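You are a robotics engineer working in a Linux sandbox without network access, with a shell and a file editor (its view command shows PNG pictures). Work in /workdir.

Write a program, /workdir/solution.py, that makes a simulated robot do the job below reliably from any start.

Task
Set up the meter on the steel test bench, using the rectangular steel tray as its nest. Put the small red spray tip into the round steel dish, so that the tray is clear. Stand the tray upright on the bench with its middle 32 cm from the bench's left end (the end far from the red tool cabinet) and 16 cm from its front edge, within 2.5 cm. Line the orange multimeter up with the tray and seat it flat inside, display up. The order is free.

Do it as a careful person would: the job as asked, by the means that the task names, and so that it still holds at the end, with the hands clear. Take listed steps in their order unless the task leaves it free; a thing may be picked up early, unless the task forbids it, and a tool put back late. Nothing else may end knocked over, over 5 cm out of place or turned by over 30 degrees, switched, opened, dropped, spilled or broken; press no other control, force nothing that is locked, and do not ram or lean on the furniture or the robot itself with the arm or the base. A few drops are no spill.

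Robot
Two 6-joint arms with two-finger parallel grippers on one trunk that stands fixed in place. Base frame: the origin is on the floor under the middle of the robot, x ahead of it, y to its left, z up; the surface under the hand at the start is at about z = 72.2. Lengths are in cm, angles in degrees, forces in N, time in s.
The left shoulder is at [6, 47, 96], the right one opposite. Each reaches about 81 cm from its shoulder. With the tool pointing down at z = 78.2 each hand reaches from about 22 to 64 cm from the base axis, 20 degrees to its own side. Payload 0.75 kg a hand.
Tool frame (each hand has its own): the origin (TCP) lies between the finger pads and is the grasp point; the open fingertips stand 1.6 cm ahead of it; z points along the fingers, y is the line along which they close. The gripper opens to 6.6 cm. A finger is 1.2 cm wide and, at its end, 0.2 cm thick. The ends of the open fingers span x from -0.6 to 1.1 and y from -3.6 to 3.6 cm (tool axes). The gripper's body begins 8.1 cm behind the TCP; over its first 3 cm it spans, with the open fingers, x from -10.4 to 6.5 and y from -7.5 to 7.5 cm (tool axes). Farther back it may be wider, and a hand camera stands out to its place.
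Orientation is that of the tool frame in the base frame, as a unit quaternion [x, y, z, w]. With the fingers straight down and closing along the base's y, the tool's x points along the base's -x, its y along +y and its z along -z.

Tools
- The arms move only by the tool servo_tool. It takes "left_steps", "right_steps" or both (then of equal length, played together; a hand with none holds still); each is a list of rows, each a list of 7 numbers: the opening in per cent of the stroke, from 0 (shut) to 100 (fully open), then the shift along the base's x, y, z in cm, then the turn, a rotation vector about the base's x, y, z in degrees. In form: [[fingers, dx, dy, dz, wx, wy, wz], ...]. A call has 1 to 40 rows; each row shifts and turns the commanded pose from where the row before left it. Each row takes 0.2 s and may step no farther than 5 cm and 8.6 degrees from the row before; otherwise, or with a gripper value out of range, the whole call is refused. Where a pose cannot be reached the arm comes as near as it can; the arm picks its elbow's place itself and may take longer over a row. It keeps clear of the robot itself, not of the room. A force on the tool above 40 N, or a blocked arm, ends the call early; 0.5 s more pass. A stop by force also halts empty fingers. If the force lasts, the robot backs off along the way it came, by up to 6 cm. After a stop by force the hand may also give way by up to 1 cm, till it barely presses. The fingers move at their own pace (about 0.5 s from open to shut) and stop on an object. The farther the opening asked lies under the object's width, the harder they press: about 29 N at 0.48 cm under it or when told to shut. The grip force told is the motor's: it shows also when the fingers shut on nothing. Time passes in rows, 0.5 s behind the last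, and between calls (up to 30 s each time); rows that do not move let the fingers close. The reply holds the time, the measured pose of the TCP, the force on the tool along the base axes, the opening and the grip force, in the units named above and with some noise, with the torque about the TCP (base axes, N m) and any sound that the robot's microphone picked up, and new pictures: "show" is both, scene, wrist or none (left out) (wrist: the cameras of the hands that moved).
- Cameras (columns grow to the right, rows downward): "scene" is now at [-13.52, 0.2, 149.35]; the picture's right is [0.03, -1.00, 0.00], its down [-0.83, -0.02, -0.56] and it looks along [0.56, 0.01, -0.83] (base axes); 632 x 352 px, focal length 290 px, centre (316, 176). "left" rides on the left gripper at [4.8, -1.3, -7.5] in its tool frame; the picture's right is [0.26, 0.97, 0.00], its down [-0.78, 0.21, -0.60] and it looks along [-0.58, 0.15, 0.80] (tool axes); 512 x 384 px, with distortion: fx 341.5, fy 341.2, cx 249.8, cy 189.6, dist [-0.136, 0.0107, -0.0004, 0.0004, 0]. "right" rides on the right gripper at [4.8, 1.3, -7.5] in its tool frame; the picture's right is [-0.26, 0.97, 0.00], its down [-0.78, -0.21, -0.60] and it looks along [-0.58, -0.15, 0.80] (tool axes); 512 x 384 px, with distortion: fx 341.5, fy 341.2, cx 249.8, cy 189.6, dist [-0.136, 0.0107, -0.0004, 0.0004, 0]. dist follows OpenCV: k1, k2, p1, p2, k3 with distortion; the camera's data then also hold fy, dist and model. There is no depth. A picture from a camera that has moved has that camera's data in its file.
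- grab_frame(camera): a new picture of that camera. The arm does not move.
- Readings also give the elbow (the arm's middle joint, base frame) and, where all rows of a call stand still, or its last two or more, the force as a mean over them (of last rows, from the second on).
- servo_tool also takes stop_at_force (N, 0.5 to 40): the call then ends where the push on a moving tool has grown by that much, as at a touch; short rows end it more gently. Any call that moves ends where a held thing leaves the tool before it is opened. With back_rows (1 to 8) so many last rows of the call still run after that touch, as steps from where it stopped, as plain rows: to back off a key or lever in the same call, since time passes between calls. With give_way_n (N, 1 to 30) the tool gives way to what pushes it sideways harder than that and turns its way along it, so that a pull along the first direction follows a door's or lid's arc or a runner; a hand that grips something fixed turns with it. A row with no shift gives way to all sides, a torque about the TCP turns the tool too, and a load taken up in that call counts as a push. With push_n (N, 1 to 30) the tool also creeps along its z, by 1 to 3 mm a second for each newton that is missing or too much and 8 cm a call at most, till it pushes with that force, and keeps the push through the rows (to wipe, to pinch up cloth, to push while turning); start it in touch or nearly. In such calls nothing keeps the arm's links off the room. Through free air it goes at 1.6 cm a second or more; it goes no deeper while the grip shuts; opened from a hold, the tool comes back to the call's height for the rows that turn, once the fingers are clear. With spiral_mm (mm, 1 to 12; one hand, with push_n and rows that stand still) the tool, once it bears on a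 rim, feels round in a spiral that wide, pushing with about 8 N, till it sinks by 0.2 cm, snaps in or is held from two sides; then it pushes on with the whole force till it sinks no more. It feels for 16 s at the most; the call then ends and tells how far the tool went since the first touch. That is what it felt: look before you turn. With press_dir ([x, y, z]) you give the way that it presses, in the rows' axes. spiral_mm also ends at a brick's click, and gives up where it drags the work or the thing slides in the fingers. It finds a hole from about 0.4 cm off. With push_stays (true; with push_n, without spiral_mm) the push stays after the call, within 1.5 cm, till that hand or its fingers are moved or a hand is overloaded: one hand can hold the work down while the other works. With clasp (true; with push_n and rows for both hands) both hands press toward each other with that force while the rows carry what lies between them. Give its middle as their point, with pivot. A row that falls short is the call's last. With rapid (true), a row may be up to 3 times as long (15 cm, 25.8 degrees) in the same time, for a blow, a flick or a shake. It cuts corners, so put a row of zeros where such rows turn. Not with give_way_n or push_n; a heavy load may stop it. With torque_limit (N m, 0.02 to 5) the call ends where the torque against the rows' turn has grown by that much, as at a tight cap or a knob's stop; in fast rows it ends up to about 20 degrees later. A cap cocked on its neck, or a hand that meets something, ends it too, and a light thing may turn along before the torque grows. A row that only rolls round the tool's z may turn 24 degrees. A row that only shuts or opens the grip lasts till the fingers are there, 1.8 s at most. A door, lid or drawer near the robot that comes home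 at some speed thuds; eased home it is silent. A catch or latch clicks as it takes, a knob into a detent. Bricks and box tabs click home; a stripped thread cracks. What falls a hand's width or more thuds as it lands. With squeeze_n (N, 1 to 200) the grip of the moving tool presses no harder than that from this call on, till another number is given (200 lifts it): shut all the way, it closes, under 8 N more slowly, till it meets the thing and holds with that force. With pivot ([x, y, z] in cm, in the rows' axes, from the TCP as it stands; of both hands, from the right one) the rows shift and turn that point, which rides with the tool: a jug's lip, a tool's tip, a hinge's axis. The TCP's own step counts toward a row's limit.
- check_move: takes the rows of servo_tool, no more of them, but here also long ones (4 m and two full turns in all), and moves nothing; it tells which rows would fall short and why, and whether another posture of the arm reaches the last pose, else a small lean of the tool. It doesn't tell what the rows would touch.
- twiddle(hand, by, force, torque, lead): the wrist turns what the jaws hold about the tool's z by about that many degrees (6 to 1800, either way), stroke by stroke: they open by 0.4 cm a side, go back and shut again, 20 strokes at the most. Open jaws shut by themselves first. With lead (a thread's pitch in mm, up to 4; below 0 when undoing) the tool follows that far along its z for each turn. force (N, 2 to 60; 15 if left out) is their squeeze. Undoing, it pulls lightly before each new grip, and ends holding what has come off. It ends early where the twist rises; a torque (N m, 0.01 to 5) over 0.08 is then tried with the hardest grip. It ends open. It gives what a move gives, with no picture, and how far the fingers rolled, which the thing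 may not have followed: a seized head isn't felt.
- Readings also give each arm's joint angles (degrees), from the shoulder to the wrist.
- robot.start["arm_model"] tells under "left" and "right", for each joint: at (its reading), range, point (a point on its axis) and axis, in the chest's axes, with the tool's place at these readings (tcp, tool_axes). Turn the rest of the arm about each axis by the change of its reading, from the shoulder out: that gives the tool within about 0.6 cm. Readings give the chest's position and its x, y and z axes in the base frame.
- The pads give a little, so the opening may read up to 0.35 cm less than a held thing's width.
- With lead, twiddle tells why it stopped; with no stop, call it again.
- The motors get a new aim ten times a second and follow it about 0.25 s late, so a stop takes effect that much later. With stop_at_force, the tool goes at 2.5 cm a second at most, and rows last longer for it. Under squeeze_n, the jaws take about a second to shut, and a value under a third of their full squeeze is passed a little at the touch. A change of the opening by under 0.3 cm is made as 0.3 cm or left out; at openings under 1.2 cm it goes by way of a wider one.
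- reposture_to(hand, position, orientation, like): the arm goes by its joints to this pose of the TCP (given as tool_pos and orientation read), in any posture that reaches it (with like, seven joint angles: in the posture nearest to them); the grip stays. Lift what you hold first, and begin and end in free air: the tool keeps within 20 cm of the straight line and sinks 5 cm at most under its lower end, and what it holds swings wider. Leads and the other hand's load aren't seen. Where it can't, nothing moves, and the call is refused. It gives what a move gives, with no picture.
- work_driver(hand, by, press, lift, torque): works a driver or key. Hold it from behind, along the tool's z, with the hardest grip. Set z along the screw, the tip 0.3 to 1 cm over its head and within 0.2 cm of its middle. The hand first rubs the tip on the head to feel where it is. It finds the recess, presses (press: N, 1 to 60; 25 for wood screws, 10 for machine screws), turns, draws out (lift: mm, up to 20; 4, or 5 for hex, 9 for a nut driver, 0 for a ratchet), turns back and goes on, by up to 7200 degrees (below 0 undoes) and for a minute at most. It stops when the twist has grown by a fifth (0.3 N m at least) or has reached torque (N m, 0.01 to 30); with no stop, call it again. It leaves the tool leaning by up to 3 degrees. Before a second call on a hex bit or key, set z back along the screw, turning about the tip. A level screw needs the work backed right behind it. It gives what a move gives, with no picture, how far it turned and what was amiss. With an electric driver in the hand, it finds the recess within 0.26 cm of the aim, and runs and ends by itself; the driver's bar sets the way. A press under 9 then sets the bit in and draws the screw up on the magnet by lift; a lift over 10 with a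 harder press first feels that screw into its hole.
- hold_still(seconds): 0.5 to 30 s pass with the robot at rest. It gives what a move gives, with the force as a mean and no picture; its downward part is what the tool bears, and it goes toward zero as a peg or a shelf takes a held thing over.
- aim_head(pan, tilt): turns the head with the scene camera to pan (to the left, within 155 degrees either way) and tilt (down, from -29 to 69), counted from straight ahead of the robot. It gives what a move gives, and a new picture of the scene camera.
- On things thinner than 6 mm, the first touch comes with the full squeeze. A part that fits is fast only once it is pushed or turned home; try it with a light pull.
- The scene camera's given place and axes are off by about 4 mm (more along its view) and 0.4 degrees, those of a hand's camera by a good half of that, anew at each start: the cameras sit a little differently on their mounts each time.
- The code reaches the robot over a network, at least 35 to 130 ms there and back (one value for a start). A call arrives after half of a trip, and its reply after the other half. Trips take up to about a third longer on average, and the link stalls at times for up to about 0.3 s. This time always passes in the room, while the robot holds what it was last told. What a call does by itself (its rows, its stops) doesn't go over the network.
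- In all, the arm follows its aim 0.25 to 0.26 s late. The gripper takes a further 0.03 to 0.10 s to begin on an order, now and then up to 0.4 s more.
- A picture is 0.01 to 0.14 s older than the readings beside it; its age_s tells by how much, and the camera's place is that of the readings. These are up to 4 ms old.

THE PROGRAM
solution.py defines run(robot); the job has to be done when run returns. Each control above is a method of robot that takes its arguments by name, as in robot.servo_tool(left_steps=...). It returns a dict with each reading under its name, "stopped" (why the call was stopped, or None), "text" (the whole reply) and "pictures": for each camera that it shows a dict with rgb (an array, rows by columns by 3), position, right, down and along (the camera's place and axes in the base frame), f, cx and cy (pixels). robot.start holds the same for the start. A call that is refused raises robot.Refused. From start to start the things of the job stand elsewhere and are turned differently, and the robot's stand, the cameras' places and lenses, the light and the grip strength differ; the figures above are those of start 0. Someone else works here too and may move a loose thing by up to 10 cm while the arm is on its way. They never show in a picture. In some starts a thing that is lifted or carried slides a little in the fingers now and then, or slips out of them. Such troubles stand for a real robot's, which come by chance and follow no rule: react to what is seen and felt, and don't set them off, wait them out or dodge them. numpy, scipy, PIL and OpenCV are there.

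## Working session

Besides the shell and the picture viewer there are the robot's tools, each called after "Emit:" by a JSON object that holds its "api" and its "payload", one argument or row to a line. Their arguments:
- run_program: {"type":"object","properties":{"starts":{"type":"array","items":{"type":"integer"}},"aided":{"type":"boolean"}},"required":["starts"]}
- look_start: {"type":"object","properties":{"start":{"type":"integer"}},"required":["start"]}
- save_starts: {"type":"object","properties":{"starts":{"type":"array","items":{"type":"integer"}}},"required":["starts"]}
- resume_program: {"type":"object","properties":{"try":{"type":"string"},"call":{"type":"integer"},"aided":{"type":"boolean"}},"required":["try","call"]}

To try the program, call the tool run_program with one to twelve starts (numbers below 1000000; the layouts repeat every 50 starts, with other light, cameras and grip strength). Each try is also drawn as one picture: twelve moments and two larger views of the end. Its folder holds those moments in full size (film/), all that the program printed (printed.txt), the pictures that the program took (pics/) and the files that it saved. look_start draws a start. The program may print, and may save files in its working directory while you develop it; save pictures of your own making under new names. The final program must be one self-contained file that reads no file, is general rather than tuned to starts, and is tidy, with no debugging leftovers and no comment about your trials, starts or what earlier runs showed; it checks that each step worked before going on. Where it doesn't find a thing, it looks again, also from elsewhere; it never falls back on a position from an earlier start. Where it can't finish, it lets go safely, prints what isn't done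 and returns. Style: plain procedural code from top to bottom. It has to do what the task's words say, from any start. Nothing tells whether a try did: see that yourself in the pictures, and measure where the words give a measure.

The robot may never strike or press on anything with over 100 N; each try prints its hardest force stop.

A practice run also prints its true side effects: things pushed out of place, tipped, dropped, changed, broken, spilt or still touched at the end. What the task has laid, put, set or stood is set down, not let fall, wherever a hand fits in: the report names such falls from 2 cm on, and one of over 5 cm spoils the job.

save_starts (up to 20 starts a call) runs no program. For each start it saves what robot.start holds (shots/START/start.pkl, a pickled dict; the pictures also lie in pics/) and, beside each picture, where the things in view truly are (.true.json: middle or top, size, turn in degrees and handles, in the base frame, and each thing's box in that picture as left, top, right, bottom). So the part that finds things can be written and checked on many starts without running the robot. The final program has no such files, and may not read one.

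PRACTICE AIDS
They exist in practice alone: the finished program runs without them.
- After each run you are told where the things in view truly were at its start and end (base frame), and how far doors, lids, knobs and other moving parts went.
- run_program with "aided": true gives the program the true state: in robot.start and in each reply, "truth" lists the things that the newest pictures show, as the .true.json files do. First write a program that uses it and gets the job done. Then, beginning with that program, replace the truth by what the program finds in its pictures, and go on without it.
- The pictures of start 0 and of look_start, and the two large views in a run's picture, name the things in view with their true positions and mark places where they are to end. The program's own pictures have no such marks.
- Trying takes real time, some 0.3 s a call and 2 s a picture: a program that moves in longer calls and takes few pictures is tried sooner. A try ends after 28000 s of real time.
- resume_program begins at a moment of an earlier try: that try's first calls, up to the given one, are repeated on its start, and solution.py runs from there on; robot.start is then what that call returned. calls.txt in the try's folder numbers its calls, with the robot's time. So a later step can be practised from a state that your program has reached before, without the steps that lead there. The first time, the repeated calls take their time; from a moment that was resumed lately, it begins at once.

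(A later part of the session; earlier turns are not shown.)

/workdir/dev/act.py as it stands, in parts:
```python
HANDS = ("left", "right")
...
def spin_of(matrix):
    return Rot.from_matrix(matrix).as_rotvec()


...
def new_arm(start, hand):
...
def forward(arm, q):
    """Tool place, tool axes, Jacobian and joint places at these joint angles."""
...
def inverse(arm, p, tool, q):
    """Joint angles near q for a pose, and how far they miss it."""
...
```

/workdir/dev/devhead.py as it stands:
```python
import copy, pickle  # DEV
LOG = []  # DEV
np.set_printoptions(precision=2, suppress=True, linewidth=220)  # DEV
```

Emit:
{"api": "run_program", "payload": {
  "starts": [25,3,12],
  "aided": true
}}

```text
start 25: the program ran to its end; ended at 171 s after 81 calls; force stops 0; side effects: none; picture: runs/011_start25/film.png
truly, at the start (base frame, cm): red spray tip middle [37.0, 26.1, 74.0], turned -90.0 degrees; parts dish top [58.3, 9.9, 73.6], turned 7.0 degrees; steel drip tray middle [37.0, 26.1, 73.9], turned -90.0 degrees; the steel test bench top [42.0, 15.0, 72.2], turned -90.0 degrees; orange multimeter middle [30.4, -5.3, 75.0], turned 84.0 degrees; drip tray top [37.0, 26.1, 72.6], turned -90.0 degrees; steel parts dish middle [58.3, 9.9, 74.3], turned 7.0 degrees; black spray gun middle [50.3, -19.5, 73.8], turned -80.0 degrees; black filter housing middle [67.0, -14.2, 76.6], turned -90.0 degrees; brass hose union middle [41.0, -35.2, 73.7], turned -110.0 degrees; brass hose nipple middle [27.0, -36.2, 73.9], turned -50.0 degrees
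truly, at the end (base frame, cm): red spray tip middle [37.0, 26.1, 74.0], turned -90.0 degrees; parts dish top [58.3, 9.9, 73.6], turned 7.0 degrees; steel drip tray middle [37.0, 26.1, 73.9], turned -90.0 degrees; the steel test bench top [42.0, 15.0, 72.2], turned -90.0 degrees; orange multimeter middle [30.4, -5.3, 75.0], turned 84.0 degrees; drip tray top [37.0, 26.1, 72.6], turned -90.0 degrees; brass hose union middle [41.0, -35.2, 73.7], turned -110.0 degrees; black spray gun middle [50.3, -19.5, 73.8], turned -80.0 degrees; brass hose nipple middle [27.0, -36.2, 73.9], turned -50.0 degrees; steel parts dish middle [58.3, 9.9, 74.3], turned 7.0 degrees; black filter housing middle [67.0, -14.2, 76.6], turned -90.0 degrees; motor shaft middle [32.8, -59.4, 83.5], turned to 0.0 degrees (shut 0.0, open 360.0)
truly, parts that move: motor shaft turns from 0 (shut) to 360 (open) degrees: 0 at the start, 0 to 0 on the way, 0 at the end

start 3: the program ran to its end; ended at 166 s after 81 calls; force stops 0; side effects: none; picture: runs/011_start3/film.png
truly, at the start (base frame, cm): red spray tip middle [44.5, 22.0, 74.0], turned -90.0 degrees; parts dish top [64.5, 7.0, 73.6], turned -90.0 degrees; steel drip tray middle [44.5, 22.0, 73.9], turned -90.0 degrees; the steel test bench top [42.0, 15.0, 72.2], turned -90.0 degrees; orange multimeter middle [38.1, -18.4, 75.0], turned -27.0 degrees; drip tray top [44.5, 22.0, 72.6], turned -90.0 degrees; brass hose nipple middle [27.0, -36.2, 73.9], turned -50.0 degrees; black spray gun middle [57.8, -23.7, 73.8], turned -80.0 degrees; brass hose union middle [48.5, -39.4, 73.7], turned -110.0 degrees; steel parts dish middle [64.5, 7.0, 74.3], turned -90.0 degrees; drive isolator middle [73.6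, -11.1, 120.9], turned to 0.0 degrees (shut 0.0, open 90.0)
truly, at the end (base frame, cm): red spray tip middle [44.5, 22.0, 74.0], turned -90.0 degrees; parts dish top [64.5, 7.0, 73.6], turned -90.0 degrees; steel drip tray middle [44.5, 22.0, 73.9], turned -90.0 degrees; the steel test bench top [42.0, 15.0, 72.2], turned -90.0 degrees; orange multimeter middle [38.1, -18.4, 75.0], turned -27.0 degrees; drip tray top [44.5, 22.0, 72.6], turned -90.0 degrees; brass hose nipple middle [27.0, -36.2, 73.9], turned -50.0 degrees; brass hose union middle [48.5, -39.4, 73.7], turned -110.0 degrees; black spray gun middle [57.8, -23.7, 73.8], turned -80.0 degrees; steel parts dish middle [64.5, 7.0, 74.3], turned -90.0 degrees; motor shaft middle [32.8, -59.4, 83.5], turned to 0.0 degrees (shut 0.0, open 360.0); black filter housing middle [74.5, -18.3, 76.6], turned -90.0 degrees
truly, parts that move: drive isolator turns from 0 (shut) to 90 (open) degrees: 0 at the start, 0 to 0 on the way, 0 at the end; motor shaft turns from 0 (shut) to 360 (open) degrees: 0 at the start, 0 to 0 on the way, 0 at the end

start 12: the program ran to its end; ended at 172 s after 81 calls; force stops 0; side effects: none; picture: runs/011_start12/film.png
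truly, at the start (base frame, cm): red spray tip middle [37.0, 13.0, 74.0], turned -90.0 degrees; parts dish top [58.1, 1.1, 73.6], turned 2.0 degrees; steel drip tray middle [37.0, 13.0, 73.9], turned -90.0 degrees; the steel test bench top [42.0, 10.0, 72.2], turned -90.0 degrees; orange multimeter middle [31.3, -26.7, 75.0], turned -158.0 degrees; drip tray top [37.0, 13.0, 72.6], turned -90.0 degrees; steel parts dish middle [58.1, 1.1, 74.3], turned 2.0 degrees; brass hose nipple middle [27.0, -41.2, 73.9], turned -50.0 degrees; black spray gun middle [50.3, -32.6, 73.8], turned -80.0 degrees
truly, at the end (base frame, cm): red spray tip middle [37.0, 13.0, 74.0], turned -90.0 degrees; parts dish top [58.1, 1.1, 73.6], turned 2.0 degrees; steel drip tray middle [37.0, 13.0, 73.9], turned -90.0 degrees; the steel test bench top [42.0, 10.0, 72.2], turned -90.0 degrees; orange multimeter middle [31.3, -26.7, 75.0], turned -158.0 degrees; drip tray top [37.0, 13.0, 72.6], turned -90.0 degrees; black spray gun middle [50.3, -32.6, 73.8], turned -80.0 degrees; brass hose nipple middle [27.0, -41.2, 73.9], turned -50.0 degrees; brass hose union middle [41.0, -48.3, 73.7], turned -110.0 degrees; black filter housing middle [67.0, -27.3, 76.6], turned -90.0 degrees; steel parts dish middle [58.1, 1.1, 74.3], turned 2.0 degrees; motor shaft middle [32.8, -64.4, 83.5], turned to 0.0 degrees (shut 0.0, open 360.0)
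truly, parts that move: motor shaft turns from 0 (shut) to 360 (open) degrees: 0 at the start, 0 to 0 on the way, 0 at the end
```

```bash
cd /workdir; cat > dev/id1.py <<'E'
import sys,pickle; sys.path.insert(0,'dev')
exec(open('dev/see.py').read()); exec(open('dev/devhead.py').read()); exec(open('dev/act.py').read())
from scipy.optimize import least_squares
def rd(r,h): return np.array(r[h+'_tool_pos']),Rot.from_quat(r[h+'_orientation']).as_matrix()
def load(run,h):
    log=pickle.load(open(f'runs/{run}/log.pkl','rb')); arm=new_arm(log[0]['reply'],h); out=[]
    for a,b in zip(log[:-1],log[1:]):
        if not b.get('id'): continue
        r=b['reply']; q=b['arms'][h]['q']; qr,_=inverse(arm,*rd(r,h),q)
        out.append(dict(q=qr,mv=q-a['arms'][h]['q'],cmd=b['arms'][h]['command'],read=rd(r,h),F=np.array(r.get(h+'_mean force',r[h+'_force'])),T=np.array(r[h+'_torque']),t=r['time']-a['reply']['time']))
    return arm,log,out
if __name__=='__main__':
  for run in ('011_start25','011_start3'):
   for h in HANDS:
    arm,log,D=load(run,h)
    if run[-1]=='5' and h=='left': print(arm['points'],arm['axes'],np.degrees(arm['at']),arm['tcp'],arm['tool'])
    for g in range(0,len(D),8):
        d=D[g:g+8]; S=np.array([np.sign(x['mv']) for x in d]); DQ=np.degrees([inverse(arm,*x['cmd'],x['q'])[0]-x['q'] for x in d])
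        fit=np.array([np.polyfit(S[:,j],DQ[:,j],1) for j in range(6)]); res=DQ-(S*fit[:,0]+fit[:,1])
        print(run,h[0],'q',np.degrees(d[0]['q']).round(0),'fric',fit[:,0],'off',fit[:,1],'res',res.std(0),'minmv',np.degrees(np.abs([x['mv'] for x in d]).min(0)).round(1))
E
python3 dev/id1.py
```

```text
[[  5.99  46.99  91.21]
 [  5.99  46.99  96.01]
 [ 12.07  43.99 125.83]
 [ 29.98  35.14 126.72]
 [ 38.94  30.72 127.16]
 [ 38.86  30.77 116.69]] [[ 0.    0.   -1.  ]
 [ 0.44  0.9   0.  ]
 [ 0.44  0.9   0.  ]
 [-0.9   0.44 -0.04]
 [ 0.44  0.9   0.  ]
 [ 0.01 -0.    1.  ]] [26.29  1.58 85.89 -0.06 93.05 26.3 ] [ 38.8   30.81 107.19] [[-1.   -0.   -0.01]
 [-0.    1.    0.  ]
 [ 0.01  0.01 -1.  ]]
011_start25 l q [ 39.  -5. 120.  13.  58. -55.] fric [0.12 0.83 0.36 0.18 0.29 0.17] off [ 0.61 -0.16 -0.03 -1.11 -1.    1.07] res [0.11 0.1  0.1  0.21 0.14 0.18] minmv [1.  1.7 2.  2.3 2.3 2.5]
011_start25 l q [ 47.   6. 114.  51.  39. -77.] fric [0.14 0.95 0.31 0.27 0.19 0.13] off [ 0.41 -0.5  -0.21 -1.02 -0.99  1.03] res [0.05 0.08 0.09 0.29 0.15 0.32] minmv [1.2 1.4 2.3 2.  2.3 1.9]
011_start25 l q [ 51.  25.  86.  45.  53. -76.] fric [0.13 1.03 0.35 0.13 0.13 0.11] off [ 0.34 -0.91 -0.28 -0.88 -0.75  0.6 ] res [0.08 0.09 0.11 0.05 0.14 0.15] minmv [1.1 1.3 2.3 2.7 2.6 2.4]
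011_start25 l q [ 20.  12. 104.  50.  52. -87.] fric [0.16 1.02 0.42 0.25 0.27 0.17] off [ 0.45 -0.72 -0.1  -0.61 -1.27  0.62] res [0.09 0.13 0.21 0.24 0.18 0.26] minmv [1.  1.5 2.  2.1 2.3 2.2]
011_start25 l q [   9.    2.  120.   50.   62. -106.] fric [0.11 0.77 0.39 0.15 0.31 0.14] off [ 0.51 -0.53  0.02 -0.46 -1.45  0.37] res [0.07 0.12 0.13 0.14 0.11 0.22] minmv [1.1 1.7 1.8 2.5 2.2 2.5]
011_start25 l q [ 30.  29.  84.  55.  55. -88.] fric [0.15 1.13 0.32 0.19 0.25 0.2 ] off [ 0.29 -1.1  -0.26 -0.74 -0.81  0.63] res [0.02 0.06 0.12 0.15 0.12 0.13] minmv [1.1 1.2 2.  2.3 2.1 2.5]
011_start25 l q [ 32.   6. 119.  70.  46. -15.] fric [ 0.19  0.97  0.22  0.09  0.1  -0.08] off [-0.17 -0.04 -0.77 -0.04  0.78 -0.39] res [0.04 0.11 0.12 0.25 0.09 0.17] minmv [1.  1.4 2.3 2.4 2.5 2.8]
011_start25 l q [ 12.  17. 105.  60.  63. -19.] fric [0.11 0.92 0.47 0.14 0.3  0.09] off [ 0.05 -0.18 -0.98 -0.42  0.55  0.11] res [0.07 0.14 0.16 0.15 0.23 0.12] minmv [1.2 1.4 2.  2.1 2.2 2.6]
011_start25 l q [ 34.  11.  97.   4.  70. -55.] fric [0.1  0.97 0.39 0.13 0.13 0.03] off [ 0.49 -0.66 -0.08 -1.05 -0.6   0.75] res [0.08 0.06 0.11 0.09 0.14 0.15] minmv [1.3 1.5 2.  2.5 2.4 2.5]
011_start25 r q [ 38.  -7. 119.  14.  61. -56.] fric [0.07 0.91 0.29 0.07 0.11 0.24] off [ 0.98 -0.06  1.34 -1.54 -3.17  1.53] res [0.08 0.13 0.21 0.27 0.18 0.26] minmv [1.2 1.3 2.2 2.4 2.6 2.2]
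011_start25 r q [ 32.  -5. 127.  53.  48. -91.] fric [0.11 0.82 0.36 0.03 0.32 0.19] off [ 0.85  0.39  0.97  1.25 -3.31 -1.44] res [0.12 0.19 0.12 0.3  0.17 0.31] minmv [1.1 1.7 1.9 2.4 2.  1.7]
011_start25 r q [ 13. -15. 136.  54.  51. -95.] fric [0.11 0.75 0.32 0.12 0.34 0.24] off [ 1.18  0.52  1.22  1.03 -3.83 -1.22] res [0.12 0.25 0.18 0.29 0.21 0.27] minmv [1.1 1.8 2.2 2.4 2.2 1.9]
011_start25 r q [ 37.  36.  67.  43.  66. -77.] fric [0.12 1.25 0.05 0.13 0.21 0.17] off [ 0.44 -1.43  1.53 -0.27 -2.94 -0.57] res [0.06 0.19 0.33 0.25 0.33 0.26] minmv [1.1 0.7 2.5 2.1 1.7 2. ]
011_start25 r q [ 51.  31.  74.  38.  50. -57.] fric [0.09 1.21 0.11 0.22 0.1  0.1 ] off [ 0.55 -0.75  0.6  -1.11 -2.29  0.58] res [0.04 0.18 0.27 0.07 0.2  0.29] minmv [1.2 0.8 2.1 2.4 2.1 2.2]
011_start25 r q [ 24.  25.  89.  56.  60. -92.] fric [0.15 1.08 0.26 0.07 0.27 0.04] off [ 0.51 -0.81  0.94  0.36 -2.66 -0.93] res [0.06 0.11 0.23 0.11 0.13 0.18] minmv [1.1 1.1 2.  2.7 2.3 2.4]
011_start25 r q [ 36.   8. 115.  70.  44. -11.] fric [0.13 1.02 0.28 0.13 0.14 0.09] off [ 0.04  0.64 -0.68 -0.29  0.1  -0.54] res [0.06 0.16 0.15 0.19 0.16 0.36] minmv [1.1 1.3 2.4 2.5 2.4 2.2]
011_start25 r q [41. 35. 73. 55. 49. 13.] fric [0.13 1.2  0.44 0.19 0.1  0.18] off [ 0.01  0.12 -1.34 -0.57  0.65  0.07] res [0.08 0.12 0.27 0.28 0.17 0.26] minmv [1.1 0.9 1.9 1.7 2.7 2.1]
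011_start25 r q [ 34.  11.  95.   4.  73. -55.] fric [0.06 1.   0.39 0.2  0.25 0.05] off [ 0.73 -0.51  1.41 -1.44 -2.97  1.09] res [0.07 0.12 0.19 0.18 0.13 0.24] minmv [1.3 1.  2.1 2.4 2.2 2.6]
011_start3 l q [ 39.  -6. 120.  13.  59. -55.] fric [0.09 0.84 0.38 0.11 0.22 0.1 ] off [ 0.6  -0.24  0.3  -0.92 -1.47  0.95] res [0.09 0.11 0.15 0.15 0.17 0.26] minmv [1.1 1.5 2.  2.4 2.5 2.1]
011_start3 l q [ 47.   6. 114.  51.  40. -77.] fric [ 0.2   0.96  0.37  0.2   0.22 -0.06] off [ 0.44 -0.43 -0.08 -0.62 -1.22  0.62] res [0.1  0.13 0.13 0.15 0.21 0.14] minmv [1.1 1.2 2.  2.3 2.4 2.5]
011_start3 l q [ 51.  25.  86.  45.  53. -76.] fric [0.13 0.97 0.36 0.25 0.27 0.1 ] off [ 0.38 -0.86 -0.2  -0.64 -1.08  0.49] res [0.08 0.14 0.17 0.14 0.16 0.21] minmv [1.2 1.1 2.  2.3 2.1 2.5]
011_start3 l q [ 20.  13. 104.  49.  53. -86.] fric [0.11 1.08 0.43 0.15 0.25 0.16] off [ 0.46 -0.69  0.07 -0.34 -1.52  0.3 ] res [0.12 0.13 0.26 0.23 0.25 0.37] minmv [1.  1.2 1.7 2.2 2.  2. ]
011_start3 l q [   9.    2.  119.   49.   62. -106.] fric [0.17 0.9  0.39 0.21 0.26 0.07] off [ 0.39 -0.55  0.43  0.07 -1.83 -0.32] res [0.12 0.14 0.18 0.13 0.15 0.22] minmv [0.9 1.3 2.  2.4 2.2 2.3]
011_start3 l q [ 30.  29.  83.  55.  56. -87.] fric [0.08 1.17 0.28 0.28 0.31 0.23] off [ 0.38 -1.14  0.08 -0.45 -1.27  0.15] res [0.1  0.13 0.18 0.18 0.21 0.22] minmv [1.2 0.8 1.9 2.3 2.1 2.3]
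011_start3 l q [ 32.   6. 119.  70.  46. -15.] fric [0.07 1.04 0.29 0.23 0.16 0.07] off [-0.14  0.06 -0.76 -0.34  0.58 -0.27] res [0.08 0.1  0.15 0.17 0.19 0.14] minmv [1.2 1.4 2.1 2.4 2.4 2.4]
011_start3 l q [ 12.  17. 104.  61.  63. -19.] fric [0.14 1.14 0.29 0.11 0.21 0.11] off [ 0.14 -0.13 -1.01 -0.56  0.28  0.07] res [0.1  0.15 0.09 0.12 0.21 0.26] minmv [1.  1.1 2.2 2.5 2.1 2.3]
011_start3 l q [ 34.  11.  97.   4.  71. -55.] fric [0.17 1.05 0.54 0.17 0.22 0.14] off [ 0.46 -0.7   0.23 -1.07 -1.07  0.79] res [0.09 0.12 0.21 0.1  0.23 0.16] minmv [0.9 1.2 1.6 2.5 2.  2.5]
011_start3 r q [ 38.  -7. 119.  14.  60. -56.] fric [0.13 0.87 0.28 0.21 0.08 0.21] off [ 0.79 -0.45  1.25 -1.3  -2.62  1.35] res [0.1  0.2  0.19 0.15 0.18 0.21] minmv [1.1 1.3 2.2 2.5 2.5 1.9]
011_start3 r q [ 32.  -4. 127.  54.  48. -91.] fric [0.08 0.83 0.29 0.16 0.31 0.17] off [ 0.8  -0.03  0.94  0.97 -2.78 -1.08] res [0.15 0.26 0.22 0.32 0.18 0.29] minmv [0.8 1.3 1.9 2.1 2.1 2. ]
011_start3 r q [ 13. -15. 136.  53.  50. -94.] fric [0.21 0.73 0.21 0.32 0.33 0.21] off [ 0.88  0.15  1.07  0.87 -3.01 -0.93] res [0.13 0.21 0.18 0.19 0.17 0.3 ] minmv [0.7 1.8 2.4 2.  2.1 1.8]
011_start3 r q [ 37.  36.  68.  43.  66. -77.] fric [0.18 1.08 0.35 0.13 0.12 0.17] off [ 0.39 -1.67  1.56 -0.18 -2.66 -0.58] res [0.05 0.16 0.27 0.11 0.12 0.16] minmv [1.  0.9 2.1 2.5 2.4 2.4]
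011_start3 r q [ 51.  31.  74.  38.  49. -57.] fric [0.15 1.17 0.03 0.29 0.18 0.16] off [ 0.41 -1.24  0.78 -0.84 -2.    0.43] res [0.08 0.21 0.27 0.26 0.38 0.37] minmv [1.  1.  2.5 1.9 1.9 1.7]
011_start3 r q [ 24.  26.  89.  56.  59. -92.] fric [ 0.19  1.08  0.06 -0.02  0.19  0.23] off [ 0.43 -1.16  0.99  0.31 -2.29 -0.8 ] res [0.1  0.18 0.18 0.2  0.21 0.39] minmv [0.9 1.1 2.2 2.5 2.3 1.9]
011_start3 r q [ 36.   8. 115.  70.  44. -11.] fric [0.15 0.94 0.36 0.06 0.23 0.02] off [ 0.22  0.15 -0.44 -0.27 -0.13 -0.34] res [0.1  0.14 0.16 0.21 0.15 0.32] minmv [1.1 1.4 2.1 2.2 2.2 2.3]
011_start3 r q [41. 36. 73. 55. 49. 13.] fric [ 0.19  1.2   0.32  0.14  0.24 -0.03] off [ 0.08 -0.33 -0.95 -0.5   0.51  0.05] res [0.11 0.07 0.26 0.25 0.2  0.34] minmv [0.9 1.  2.1 1.9 2.  2.9]
011_start3 r q [ 34.  11.  95.   4.  72. -55.] fric [0.15 0.96 0.35 0.26 0.23 0.14] off [ 0.68 -0.81  1.29 -1.23 -2.52  1.09] res [0.05 0.12 0.17 0.11 0.21 0.11] minmv [1.1 1.4 2.1 2.3 2.3 2.8]
```

```bash
cd /workdir; cat > dev/id2.py <<'E'
import sys; sys.path.insert(0,'dev')
from id1 import *
def feats(arm,q):
    p,R,J,pts=forward(arm,q); A=J[3:].T
    u1=(pts[2]-pts[1])/30; u2=(pts[4]-pts[2])/30
    V=[(u1,1),(np.cross(A[1],u1),1),(u2,2),(R[:,2],4),(R[:,0],5),(R[:,1],5)]
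    return np.array([[np.cross(A[j],v)[2]*(j<=k) for v,k in V] for j in range(6)])
sets=[]
for run in ('011_start25','011_start3','011_start12'):
  for h in HANDS:
    arm,log,D=load(run,h); r0=log[0]['reply']; q0,_=inverse(arm,*rd(r0,h),log[0]['arms'][h]['q'])
    for d in D:
        d['f']=feats(arm,d['q']); d['fk']=forward(arm,d['q'])
    sets.append((run,h,arm,D,q0,feats(arm,q0),rd(r0,h)))
def model(z,f,s):
    G=f@np.r_[z[:5],0]; sag=G*np.r_[0,1,z[5:9]]
    return sag, s*(z[9:15]+z[15]*np.abs(sag))
def res(z,full=False):
    out=[]
    for run,h,arm,D,q0,f0,r0 in sets:
        p,R,_,_=forward(arm,q0+np.radians(model(z,f0,0)[0])); pr,Rr,_,_=forward(arm,q0)
        o=[]
        for d in D:
            sag,fr=model(z,d['f'],np.sign(d['mv']))
            pc=d['cmd'][0]+p-pr; Rc=d['cmd'][1]@Rr.T@R
            pm,Rm,_,_=forward(arm,d['q']+np.radians(sag+fr))
            o.append(np.r_[pc-pm,np.degrees(spin_of(Rc@Rm.T))*0.3])
        o=np.array(o); out.append(o)
        if full: print(run,h,'mean',o.mean(0),'std',o.std(0)); print(o.reshape(9,8,6).mean(1))
    return np.concatenate(out).ravel()
z0=np.r_[2,0,1.5,.5,-.05, .4,2,2,5, .13,.5,.2,.15,.15,.12,.2]
s=least_squares(res,z0,max_nfev=12); print(s.x.round(3).tolist()); res(s.x,True)
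pickle.dump(s.x,open('dev/id2.pkl','wb'))
E
time python3 dev/id2.py
```

```text
[1.632, 1.312, -0.654, 0.735, 0.156, -0.174, 0.621, 0.638, -0.976, 0.137, 0.42, 0.364, 0.071, 0.158, 0.124, 0.397]
011_start25 left mean [ 0.   -0.01 -0.01  0.03  0.02  0.  ] std [0.06 0.06 0.12 0.05 0.05 0.05]
[[-0.   -0.05  0.09  0.   -0.02  0.02]
 [-0.01 -0.02 -0.13  0.08  0.04  0.01]
 [-0.07 -0.02 -0.05  0.04 -0.01 -0.03]
 [ 0.03 -0.01 -0.12  0.04  0.04  0.04]
 [ 0.06  0.05 -0.02  0.08  0.04  0.01]
 [-0.    0.    0.01  0.04  0.03  0.01]
 [ 0.01 -0.02 -0.07  0.01  0.04 -0.01]
 [ 0.04  0.04  0.01  0.02  0.02  0.01]
 [-0.03 -0.06  0.2  -0.02 -0.02 -0.02]]
011_start25 right mean [ 0.07  0.06  0.07 -0.01 -0.    0.02] std [0.05 0.05 0.12 0.05 0.06 0.04]
[[ 0.04  0.09  0.17  0.01 -0.01 -0.  ]
 [ 0.08  0.03 -0.02 -0.05  0.04 -0.  ]
 [ 0.11  0.02  0.09 -0.05 -0.03  0.02]
 [ 0.05  0.07  0.22  0.03 -0.05  0.01]
 [ 0.05  0.09  0.03 -0.04  0.    0.04]
 [ 0.09  0.07  0.01 -0.05  0.02  0.01]
 [ 0.11  0.05 -0.06 -0.01  0.04  0.03]
 [ 0.06  0.06  0.07  0.04 -0.01  0.03]
 [ 0.08  0.08  0.13  0.02 -0.04  0.02]]
011_start3 left mean [ 0.01 -0.01  0.   -0.    0.01 -0.  ] std [0.07 0.08 0.11 0.05 0.06 0.04]
[[-0.02 -0.05  0.11 -0.06 -0.01  0.02]
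 [-0.01 -0.04 -0.09  0.03  0.07 -0.02]
 [-0.03 -0.08  0.02 -0.    0.02 -0.  ]
 [ 0.04 -0.01 -0.09  0.    0.05  0.01]
 [ 0.05  0.08 -0.04  0.    0.01  0.  ]
 [-0.02 -0.03  0.01  0.01 -0.01 -0.02]
 [ 0.05  0.03 -0.1   0.04  0.02  0.  ]
 [ 0.07  0.04  0.01  0.03 -0.02  0.01]
 [-0.01 -0.03  0.17 -0.05 -0.01 -0.  ]]
011_start3 right mean [-0.02  0.02  0.08  0.03 -0.    0.  ] std [0.06 0.07 0.14 0.05 0.05 0.04]
[[-0.05  0.    0.18  0.06  0.   -0.02]
 [-0.04 -0.01 -0.05 -0.03  0.06  0.01]
 [ 0.03 -0.04  0.09  0.01  0.01  0.01]
 [-0.02  0.02  0.2   0.07 -0.05  0.01]
 [ 0.   -0.02  0.16  0.04  0.01  0.03]
 [-0.01  0.01  0.04 -0.01  0.02  0.01]
 [-0.02  0.06 -0.07 -0.01 -0.01 -0.01]
 [-0.04  0.04  0.06  0.03 -0.05 -0.  ]
 [-0.02  0.07  0.14  0.07 -0.03 -0.02]]
011_start12 left mean [ 0.06 -0.02  0.1   0.    0.01 -0.02] std [0.06 0.07 0.13 0.05 0.05 0.04]
[[ 0.06 -0.08  0.22 -0.04 -0.01 -0.02]
 [ 0.04 -0.04 -0.03  0.06  0.06 -0.03]
 [ 0.03 -0.05  0.13  0.01  0.   -0.03]
 [ 0.11 -0.    0.04  0.01  0.03 -0.04]
 [ 0.12  0.04  0.07  0.02  0.02 -0.01]
 [ 0.06 -0.02  0.1   0.03 -0.01 -0.02]
 [ 0.08 -0.03  0.02  0.    0.01 -0.01]
 [ 0.04  0.05  0.12 -0.04  0.01 -0.02]
 [ 0.   -0.04  0.2  -0.04 -0.02 -0.04]]
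011_start12 right mean [-0.01  0.04  0.01 -0.   -0.02  0.02] std [0.07 0.08 0.14 0.05 0.06 0.04]
[[-0.05  0.03  0.17  0.04 -0.01 -0.01]
 [ 0.01  0.01  0.03 -0.03  0.01  0.01]
 [ 0.02 -0.01  0.08  0.01 -0.    0.02]
 [ 0.01  0.03  0.15  0.01 -0.08  0.01]
 [-0.04  0.09  0.05  0.02 -0.03  0.03]
 [ 0.01 -0.   -0.05 -0.02 -0.01  0.02]
 [ 0.01  0.08 -0.22 -0.08  0.02  0.03]
 [-0.02  0.06 -0.12  0.03 -0.04  0.02]
 [-0.06  0.09  0.04  0.01 -0.04  0.04]]
real	0m21.076s
user	0m19.355s
sys	0m0.110s
```

```bash
cd /workdir; cat > dev/id3.py <<'E'
import sys; sys.path.insert(0,'dev')
from id1 import *
def feats(arm,q):
    p,R,J,pts=forward(arm,q); A=J[3:].T
    u1=(pts[2]-pts[1])/30; u2=(pts[4]-pts[2])/30
    V=[(u1,1),(u2,2),(R[:,2],4),(R[:,0],5)]
    return np.array([[np.cross(A[j],v)[2]*(j<=k) for v,k in V] for j in range(6)])
sets=[]
for run in ('011_start25','011_start3','011_start12'):
  for h in HANDS:
    arm,log,D=load(run,h); r0=log[0]['reply']; q0,_=inverse(arm,*rd(r0,h),log[0]['arms'][h]['q'])
    for d in D:
        d['f']=feats(arm,d['q']); d['fk']=forward(arm,d['q'])
    sets.append((run,h,arm,D,q0,feats(arm,q0),rd(r0,h)))
idx=[(1,0),(1,1),(1,2),(1,3),(2,1),(2,2),(2,3),(3,2),(3,3),(4,2),(4,3),(5,3)]
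def model(z,f,s):
    C=np.zeros((6,4))
    for v,ij in zip(z,idx): C[ij]=v
    sag=(f*C).sum(1)+np.r_[0,z[23],z[24],0,z[25],0]
    g=(f*C).sum(1)
    return sag, s*(z[12:18]+np.r_[0,z[18:23]]*np.abs(g))
def res(z,full=False):
    out=[]
    for run,h,arm,D,q0,f0,r0 in sets:
        p,R,_,_=forward(arm,q0+np.radians(model(z,f0,0)[0])); pr,Rr,_,_=forward(arm,q0)
        o=[]
        for d in D:
            sag,fr=model(z,d['f'],np.sign(d['mv']))
            pc=d['cmd'][0]+p-pr; Rc=d['cmd'][1]@Rr.T@R
            pm,Rm,_,_=forward(arm,d['q']+np.radians(sag+fr))
            o.append(np.r_[pc-pm,np.degrees(spin_of(Rc@Rm.T))*0.3])
        o=np.array(o); out.append(o)
        if full: print(run,h,'mean',o.mean(0),'std',o.std(0))
    return np.r_[np.concatenate(out).ravel(),0.3*z[23:],0.3*(z[18:23]-.3)]
z0=np.r_[1.5,1.5,.5,0, .6,.3,0, .5,0,.5,0,0, .13,.5,.2,.15,.15,.12,.3,.3,.3,.3,.3,0,0,0]
s=least_squares(res,z0,max_nfev=12); print(dict(zip(idx,s.x.round(2).tolist())),s.x[12:18],s.x[18:23],s.x[23:]); res(s.x,True)
print(np.sqrt(np.diag(np.linalg.inv(s.jac.T@s.jac)))*.07)
for run,h,arm,D,q0,f0,r0 in sets[:2]:
    print(model(s.x,f0,1))
    for d in D[::8]: print(np.degrees(d['q']).round(),*model(s.x,d['f'],1))
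E
time python3 dev/id3.py
```

```text
{(1, 0): 0.99, (1, 1): -0.05, (1, 2): 0.68, (1, 3): 0.16, (2, 1): -0.38, (2, 2): -0.0, (2, 3): 0.03, (3, 2): 0.53, (3, 3): -0.01, (4, 2): 0.54, (4, 3): -0.02, (5, 3): -0.2} [0.14 0.77 0.47 0.12 0.16 0.13] [ 0.42 -0.22  0.08  0.27  0.02] [-0.65 -0.7  -0.  ]
011_start25 left mean [ 0.01  0.03  0.02  0.03  0.   -0.  ] std [0.05 0.05 0.12 0.05 0.04 0.05]
011_start25 right mean [0.03 0.02 0.11 0.01 0.02 0.02] std [0.05 0.05 0.11 0.05 0.05 0.04]
011_start3 left mean [ 0.01  0.02  0.01 -0.   -0.01 -0.  ] std [0.06 0.07 0.12 0.04 0.06 0.04]
011_start3 right mean [-0.04 -0.    0.02  0.02 -0.01  0.  ] std [0.07 0.07 0.13 0.05 0.05 0.04]
011_start12 left mean [ 0.04 -0.01  0.08  0.   -0.01 -0.03] std [0.06 0.06 0.14 0.05 0.05 0.04]
011_start12 right mean [-0.03  0.03 -0.03 -0.01 -0.02  0.02] std [0.07 0.08 0.12 0.04 0.06 0.04]
[0.02 0.05 0.03 0.03 0.08 0.04 0.03 0.03 0.01 0.06 0.03 0.04 0.   0.02 0.05 0.02 0.01 0.01 0.02 0.14 0.08 0.14 0.15 0.05 0.07 0.02]
(array([ 0.  , -0.68, -0.29, -0.01, -0.02,  0.  ]), array([0.14, 0.78, 0.38, 0.12, 0.16, 0.13]))
[ 39.  -5. 120.  13.  58. -55.] [ 0.   -0.7  -0.33  0.1  -0.07 -0.01] [0.14 0.79 0.39 0.12 0.18 0.13]
[ 47.   6. 114.  51.  39. -77.] [ 0.   -1.14 -0.35  0.23 -0.06 -0.01] [0.14 0.98 0.4  0.13 0.17 0.13]
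[ 51.  25.  86.  45.  53. -76.] [ 0.   -1.38 -0.33  0.28 -0.06 -0.01] [0.14 1.07 0.39 0.14 0.17 0.13]
[ 20.  12. 104.  50.  52. -87.] [ 0.   -1.17 -0.35  0.29 -0.01 -0.01] [0.14 0.99 0.4  0.14 0.16 0.13]
[   9.    2.  120.   50.   62. -106.] [ 0.   -0.89 -0.37  0.31  0.11 -0.  ] [0.14 0.87 0.4  0.14 0.19 0.13]
[ 30.  29.  84.  55.  55. -88.] [ 0.   -1.44 -0.34  0.33  0.01 -0.01] [0.14 1.1  0.39 0.14 0.16 0.13]
[ 32.   6. 119.  70.  46. -15.] [ 0.   -1.07 -0.36  0.28  0.1  -0.16] [0.14 0.95 0.4  0.14 0.19 0.14]
[ 12.  17. 105.  60.  63. -19.] [ 0.   -1.04 -0.34  0.34  0.13 -0.15] [0.14 0.93 0.4  0.14 0.2  0.14]
[ 34.  11.  97.   4.  70. -55.] [ 0.   -0.92 -0.32  0.04 -0.03 -0.  ] [0.14 0.88 0.39 0.12 0.17 0.13]
(array([ 0.  , -1.31, -0.31, -0.01, -0.01,  0.  ]), array([0.14, 1.04, 0.39, 0.12, 0.16, 0.13]))
[ 38.  -7. 119.  14.  61. -56.] [ 0.   -0.68 -0.33  0.11 -0.07 -0.01] [0.14 0.78 0.39 0.13 0.18 0.13]
[ 32.  -5. 127.  53.  48. -91.] [ 0.   -0.88 -0.37  0.27  0.04 -0.01] [0.14 0.87 0.4  0.14 0.17 0.13]
[ 13. -15. 136.  54.  51. -95.] [ 0.   -0.7  -0.36  0.29  0.04 -0.01] [0.14 0.79 0.4  0.14 0.17 0.13]
[ 37.  36.  67.  43.  66. -77.] [ 0.   -1.46 -0.32  0.33 -0.05 -0.01] [0.14 1.11 0.39 0.14 0.17 0.13]
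[ 51.  31.  74.  38.  50. -57.] [ 0.   -1.51 -0.31  0.25 -0.17 -0.02] [0.14 1.13 0.39 0.14 0.21 0.13]
[ 24.  25.  89.  56.  60. -92.] [ 0.   -1.34 -0.34  0.35  0.05 -0.01] [0.14 1.06 0.4  0.14 0.17 0.13]
[ 36.   8. 115.  70.  44. -11.] [ 0.   -1.14 -0.35  0.28  0.08 -0.16] [0.14 0.97 0.4  0.14 0.18 0.14]
[41. 35. 73. 55. 49. 13.] [ 0.   -1.55 -0.31  0.3  -0.08 -0.15] [0.14 1.15 0.39 0.14 0.18 0.14]
[ 34.  11.  95.   4.  73. -55.] [ 0.   -0.91 -0.31  0.05 -0.02 -0.01] [0.14 0.88 0.39 0.12 0.16 0.13]
real	0m27.342s
user	0m25.154s
sys	0m0.125s
```

```bash
cd /workdir; cat > dev/id4.py <<'E'
import sys; sys.path.insert(0,'dev')
from id1 import *
sets=[]
for run in ('011_start25','011_start3','011_start12'):
  for h in HANDS:
    arm,log,D=load(run,h); r0=log[0]['reply']; q0,_=inverse(arm,*rd(r0,h),log[0]['arms'][h]['q'])
    for d in D: d['fk']=forward(arm,d['q']); d['f']=d['fk'][2][2]
    sets.append((run,h,arm,D,q0,forward(arm,q0)[2][2],rd(r0,h)))
def model(z,f,s):
    sag=f*np.r_[0,z[:4],0]
    return sag, s*(z[4:10]+z[10]*np.abs(sag))
def res(z,full=False):
    out=[]
    for run,h,arm,D,q0,f0,r0 in sets:
        p,R,_,_=forward(arm,q0+np.radians(model(z,f0,0)[0])); pr,Rr,_,_=forward(arm,q0)
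        o=[]
        for d in D:
            sag,fr=model(z,d['f'],np.sign(d['mv']))
            pc=d['cmd'][0]+p-pr; Rc=d['cmd'][1]@Rr.T@R
            pm,Rm,_,_=forward(arm,d['q']+np.radians(sag+fr))
            o.append(np.r_[pc-pm,np.degrees(spin_of(Rc@Rm.T))*0.3])
        o=np.array(o); out.append(o)
        if full: print(run,h,'mean',o.mean(0),'std',o.std(0))
    return np.concatenate(out).ravel()
z0=np.r_[.03,.01,.027,.027, .13,.5,.3,.15,.15,.12,.3]
s=least_squares(res,z0,max_nfev=12); print(s.x.round(4).tolist()); res(s.x,True)
z=s.x
# force reading as a function of joint friction
rows=[];Y=[];TT=[]
for run,h,arm,D,q0,f0,r0 in sets:
    for d in D:
        d['fr']=model(z,d['f'],np.sign(d['mv']))[1]
def fres(y,mode):
    o=[]
    for run,h,arm,D,q0,f0,r0 in sets:
        for d in D:
            J=d['fk'][2].copy(); J[:3]/=100; tau=-d['fr']*y[:6]
            if mode==0: W=np.linalg.lstsq(J[:3].T,tau,rcond=None)[0]
            else:
                A=J*np.r_[1,1,1,[y[6]]*3][:,None]; W=np.linalg.solve(A@A.T+y[7]**2*np.eye(6),A@tau)[:3]
            o.append(W-d['F'])
    return np.ravel(o)
for mode in (0,1):
    f=least_squares(fres,[2.6,2,5,1,1,.5,.05,.03],args=(mode,)); print(mode,f.x.round(3),f.fun.reshape(-1,3).std(0))
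E
time python3 dev/id4.py
```

```text
[0.027, 0.0087, 0.044, 0.0224, 0.1383, 0.4294, 0.2638, -0.0305, 0.1582, 0.1376, 0.4472]
011_start25 left mean [-0.03  0.07  0.18 -0.   -0.02 -0.03] std [0.05 0.05 0.1  0.06 0.06 0.05]
011_start25 right mean [ 0.05 -0.01  0.17 -0.01 -0.01  0.06] std [0.04 0.05 0.1  0.06 0.06 0.04]
011_start3 left mean [-0.01  0.06  0.16 -0.03 -0.02 -0.04] std [0.07 0.08 0.1  0.06 0.07 0.04]
011_start3 right mean [-0.03 -0.04  0.12  0.02 -0.02  0.04] std [0.07 0.07 0.12 0.05 0.07 0.05]
011_start12 left mean [ 0.05  0.02  0.2  -0.   -0.02 -0.07] std [0.07 0.07 0.13 0.06 0.06 0.05]
011_start12 right mean [-0.03 -0.02  0.09 -0.   -0.03  0.06] std [0.07 0.08 0.12 0.05 0.07 0.04]
0 [    2.58     2.73     8.41    -4.51     0.57 -2664.55     0.05     0.03] [3.29 2.51 2.79]
1 [  2.02   2.74   5.33   0.91   1.84  -0.   125.12   0.06] [1.34 1.1  0.65]
real	0m10.126s
user	0m13.839s
sys	0m0.130s
```

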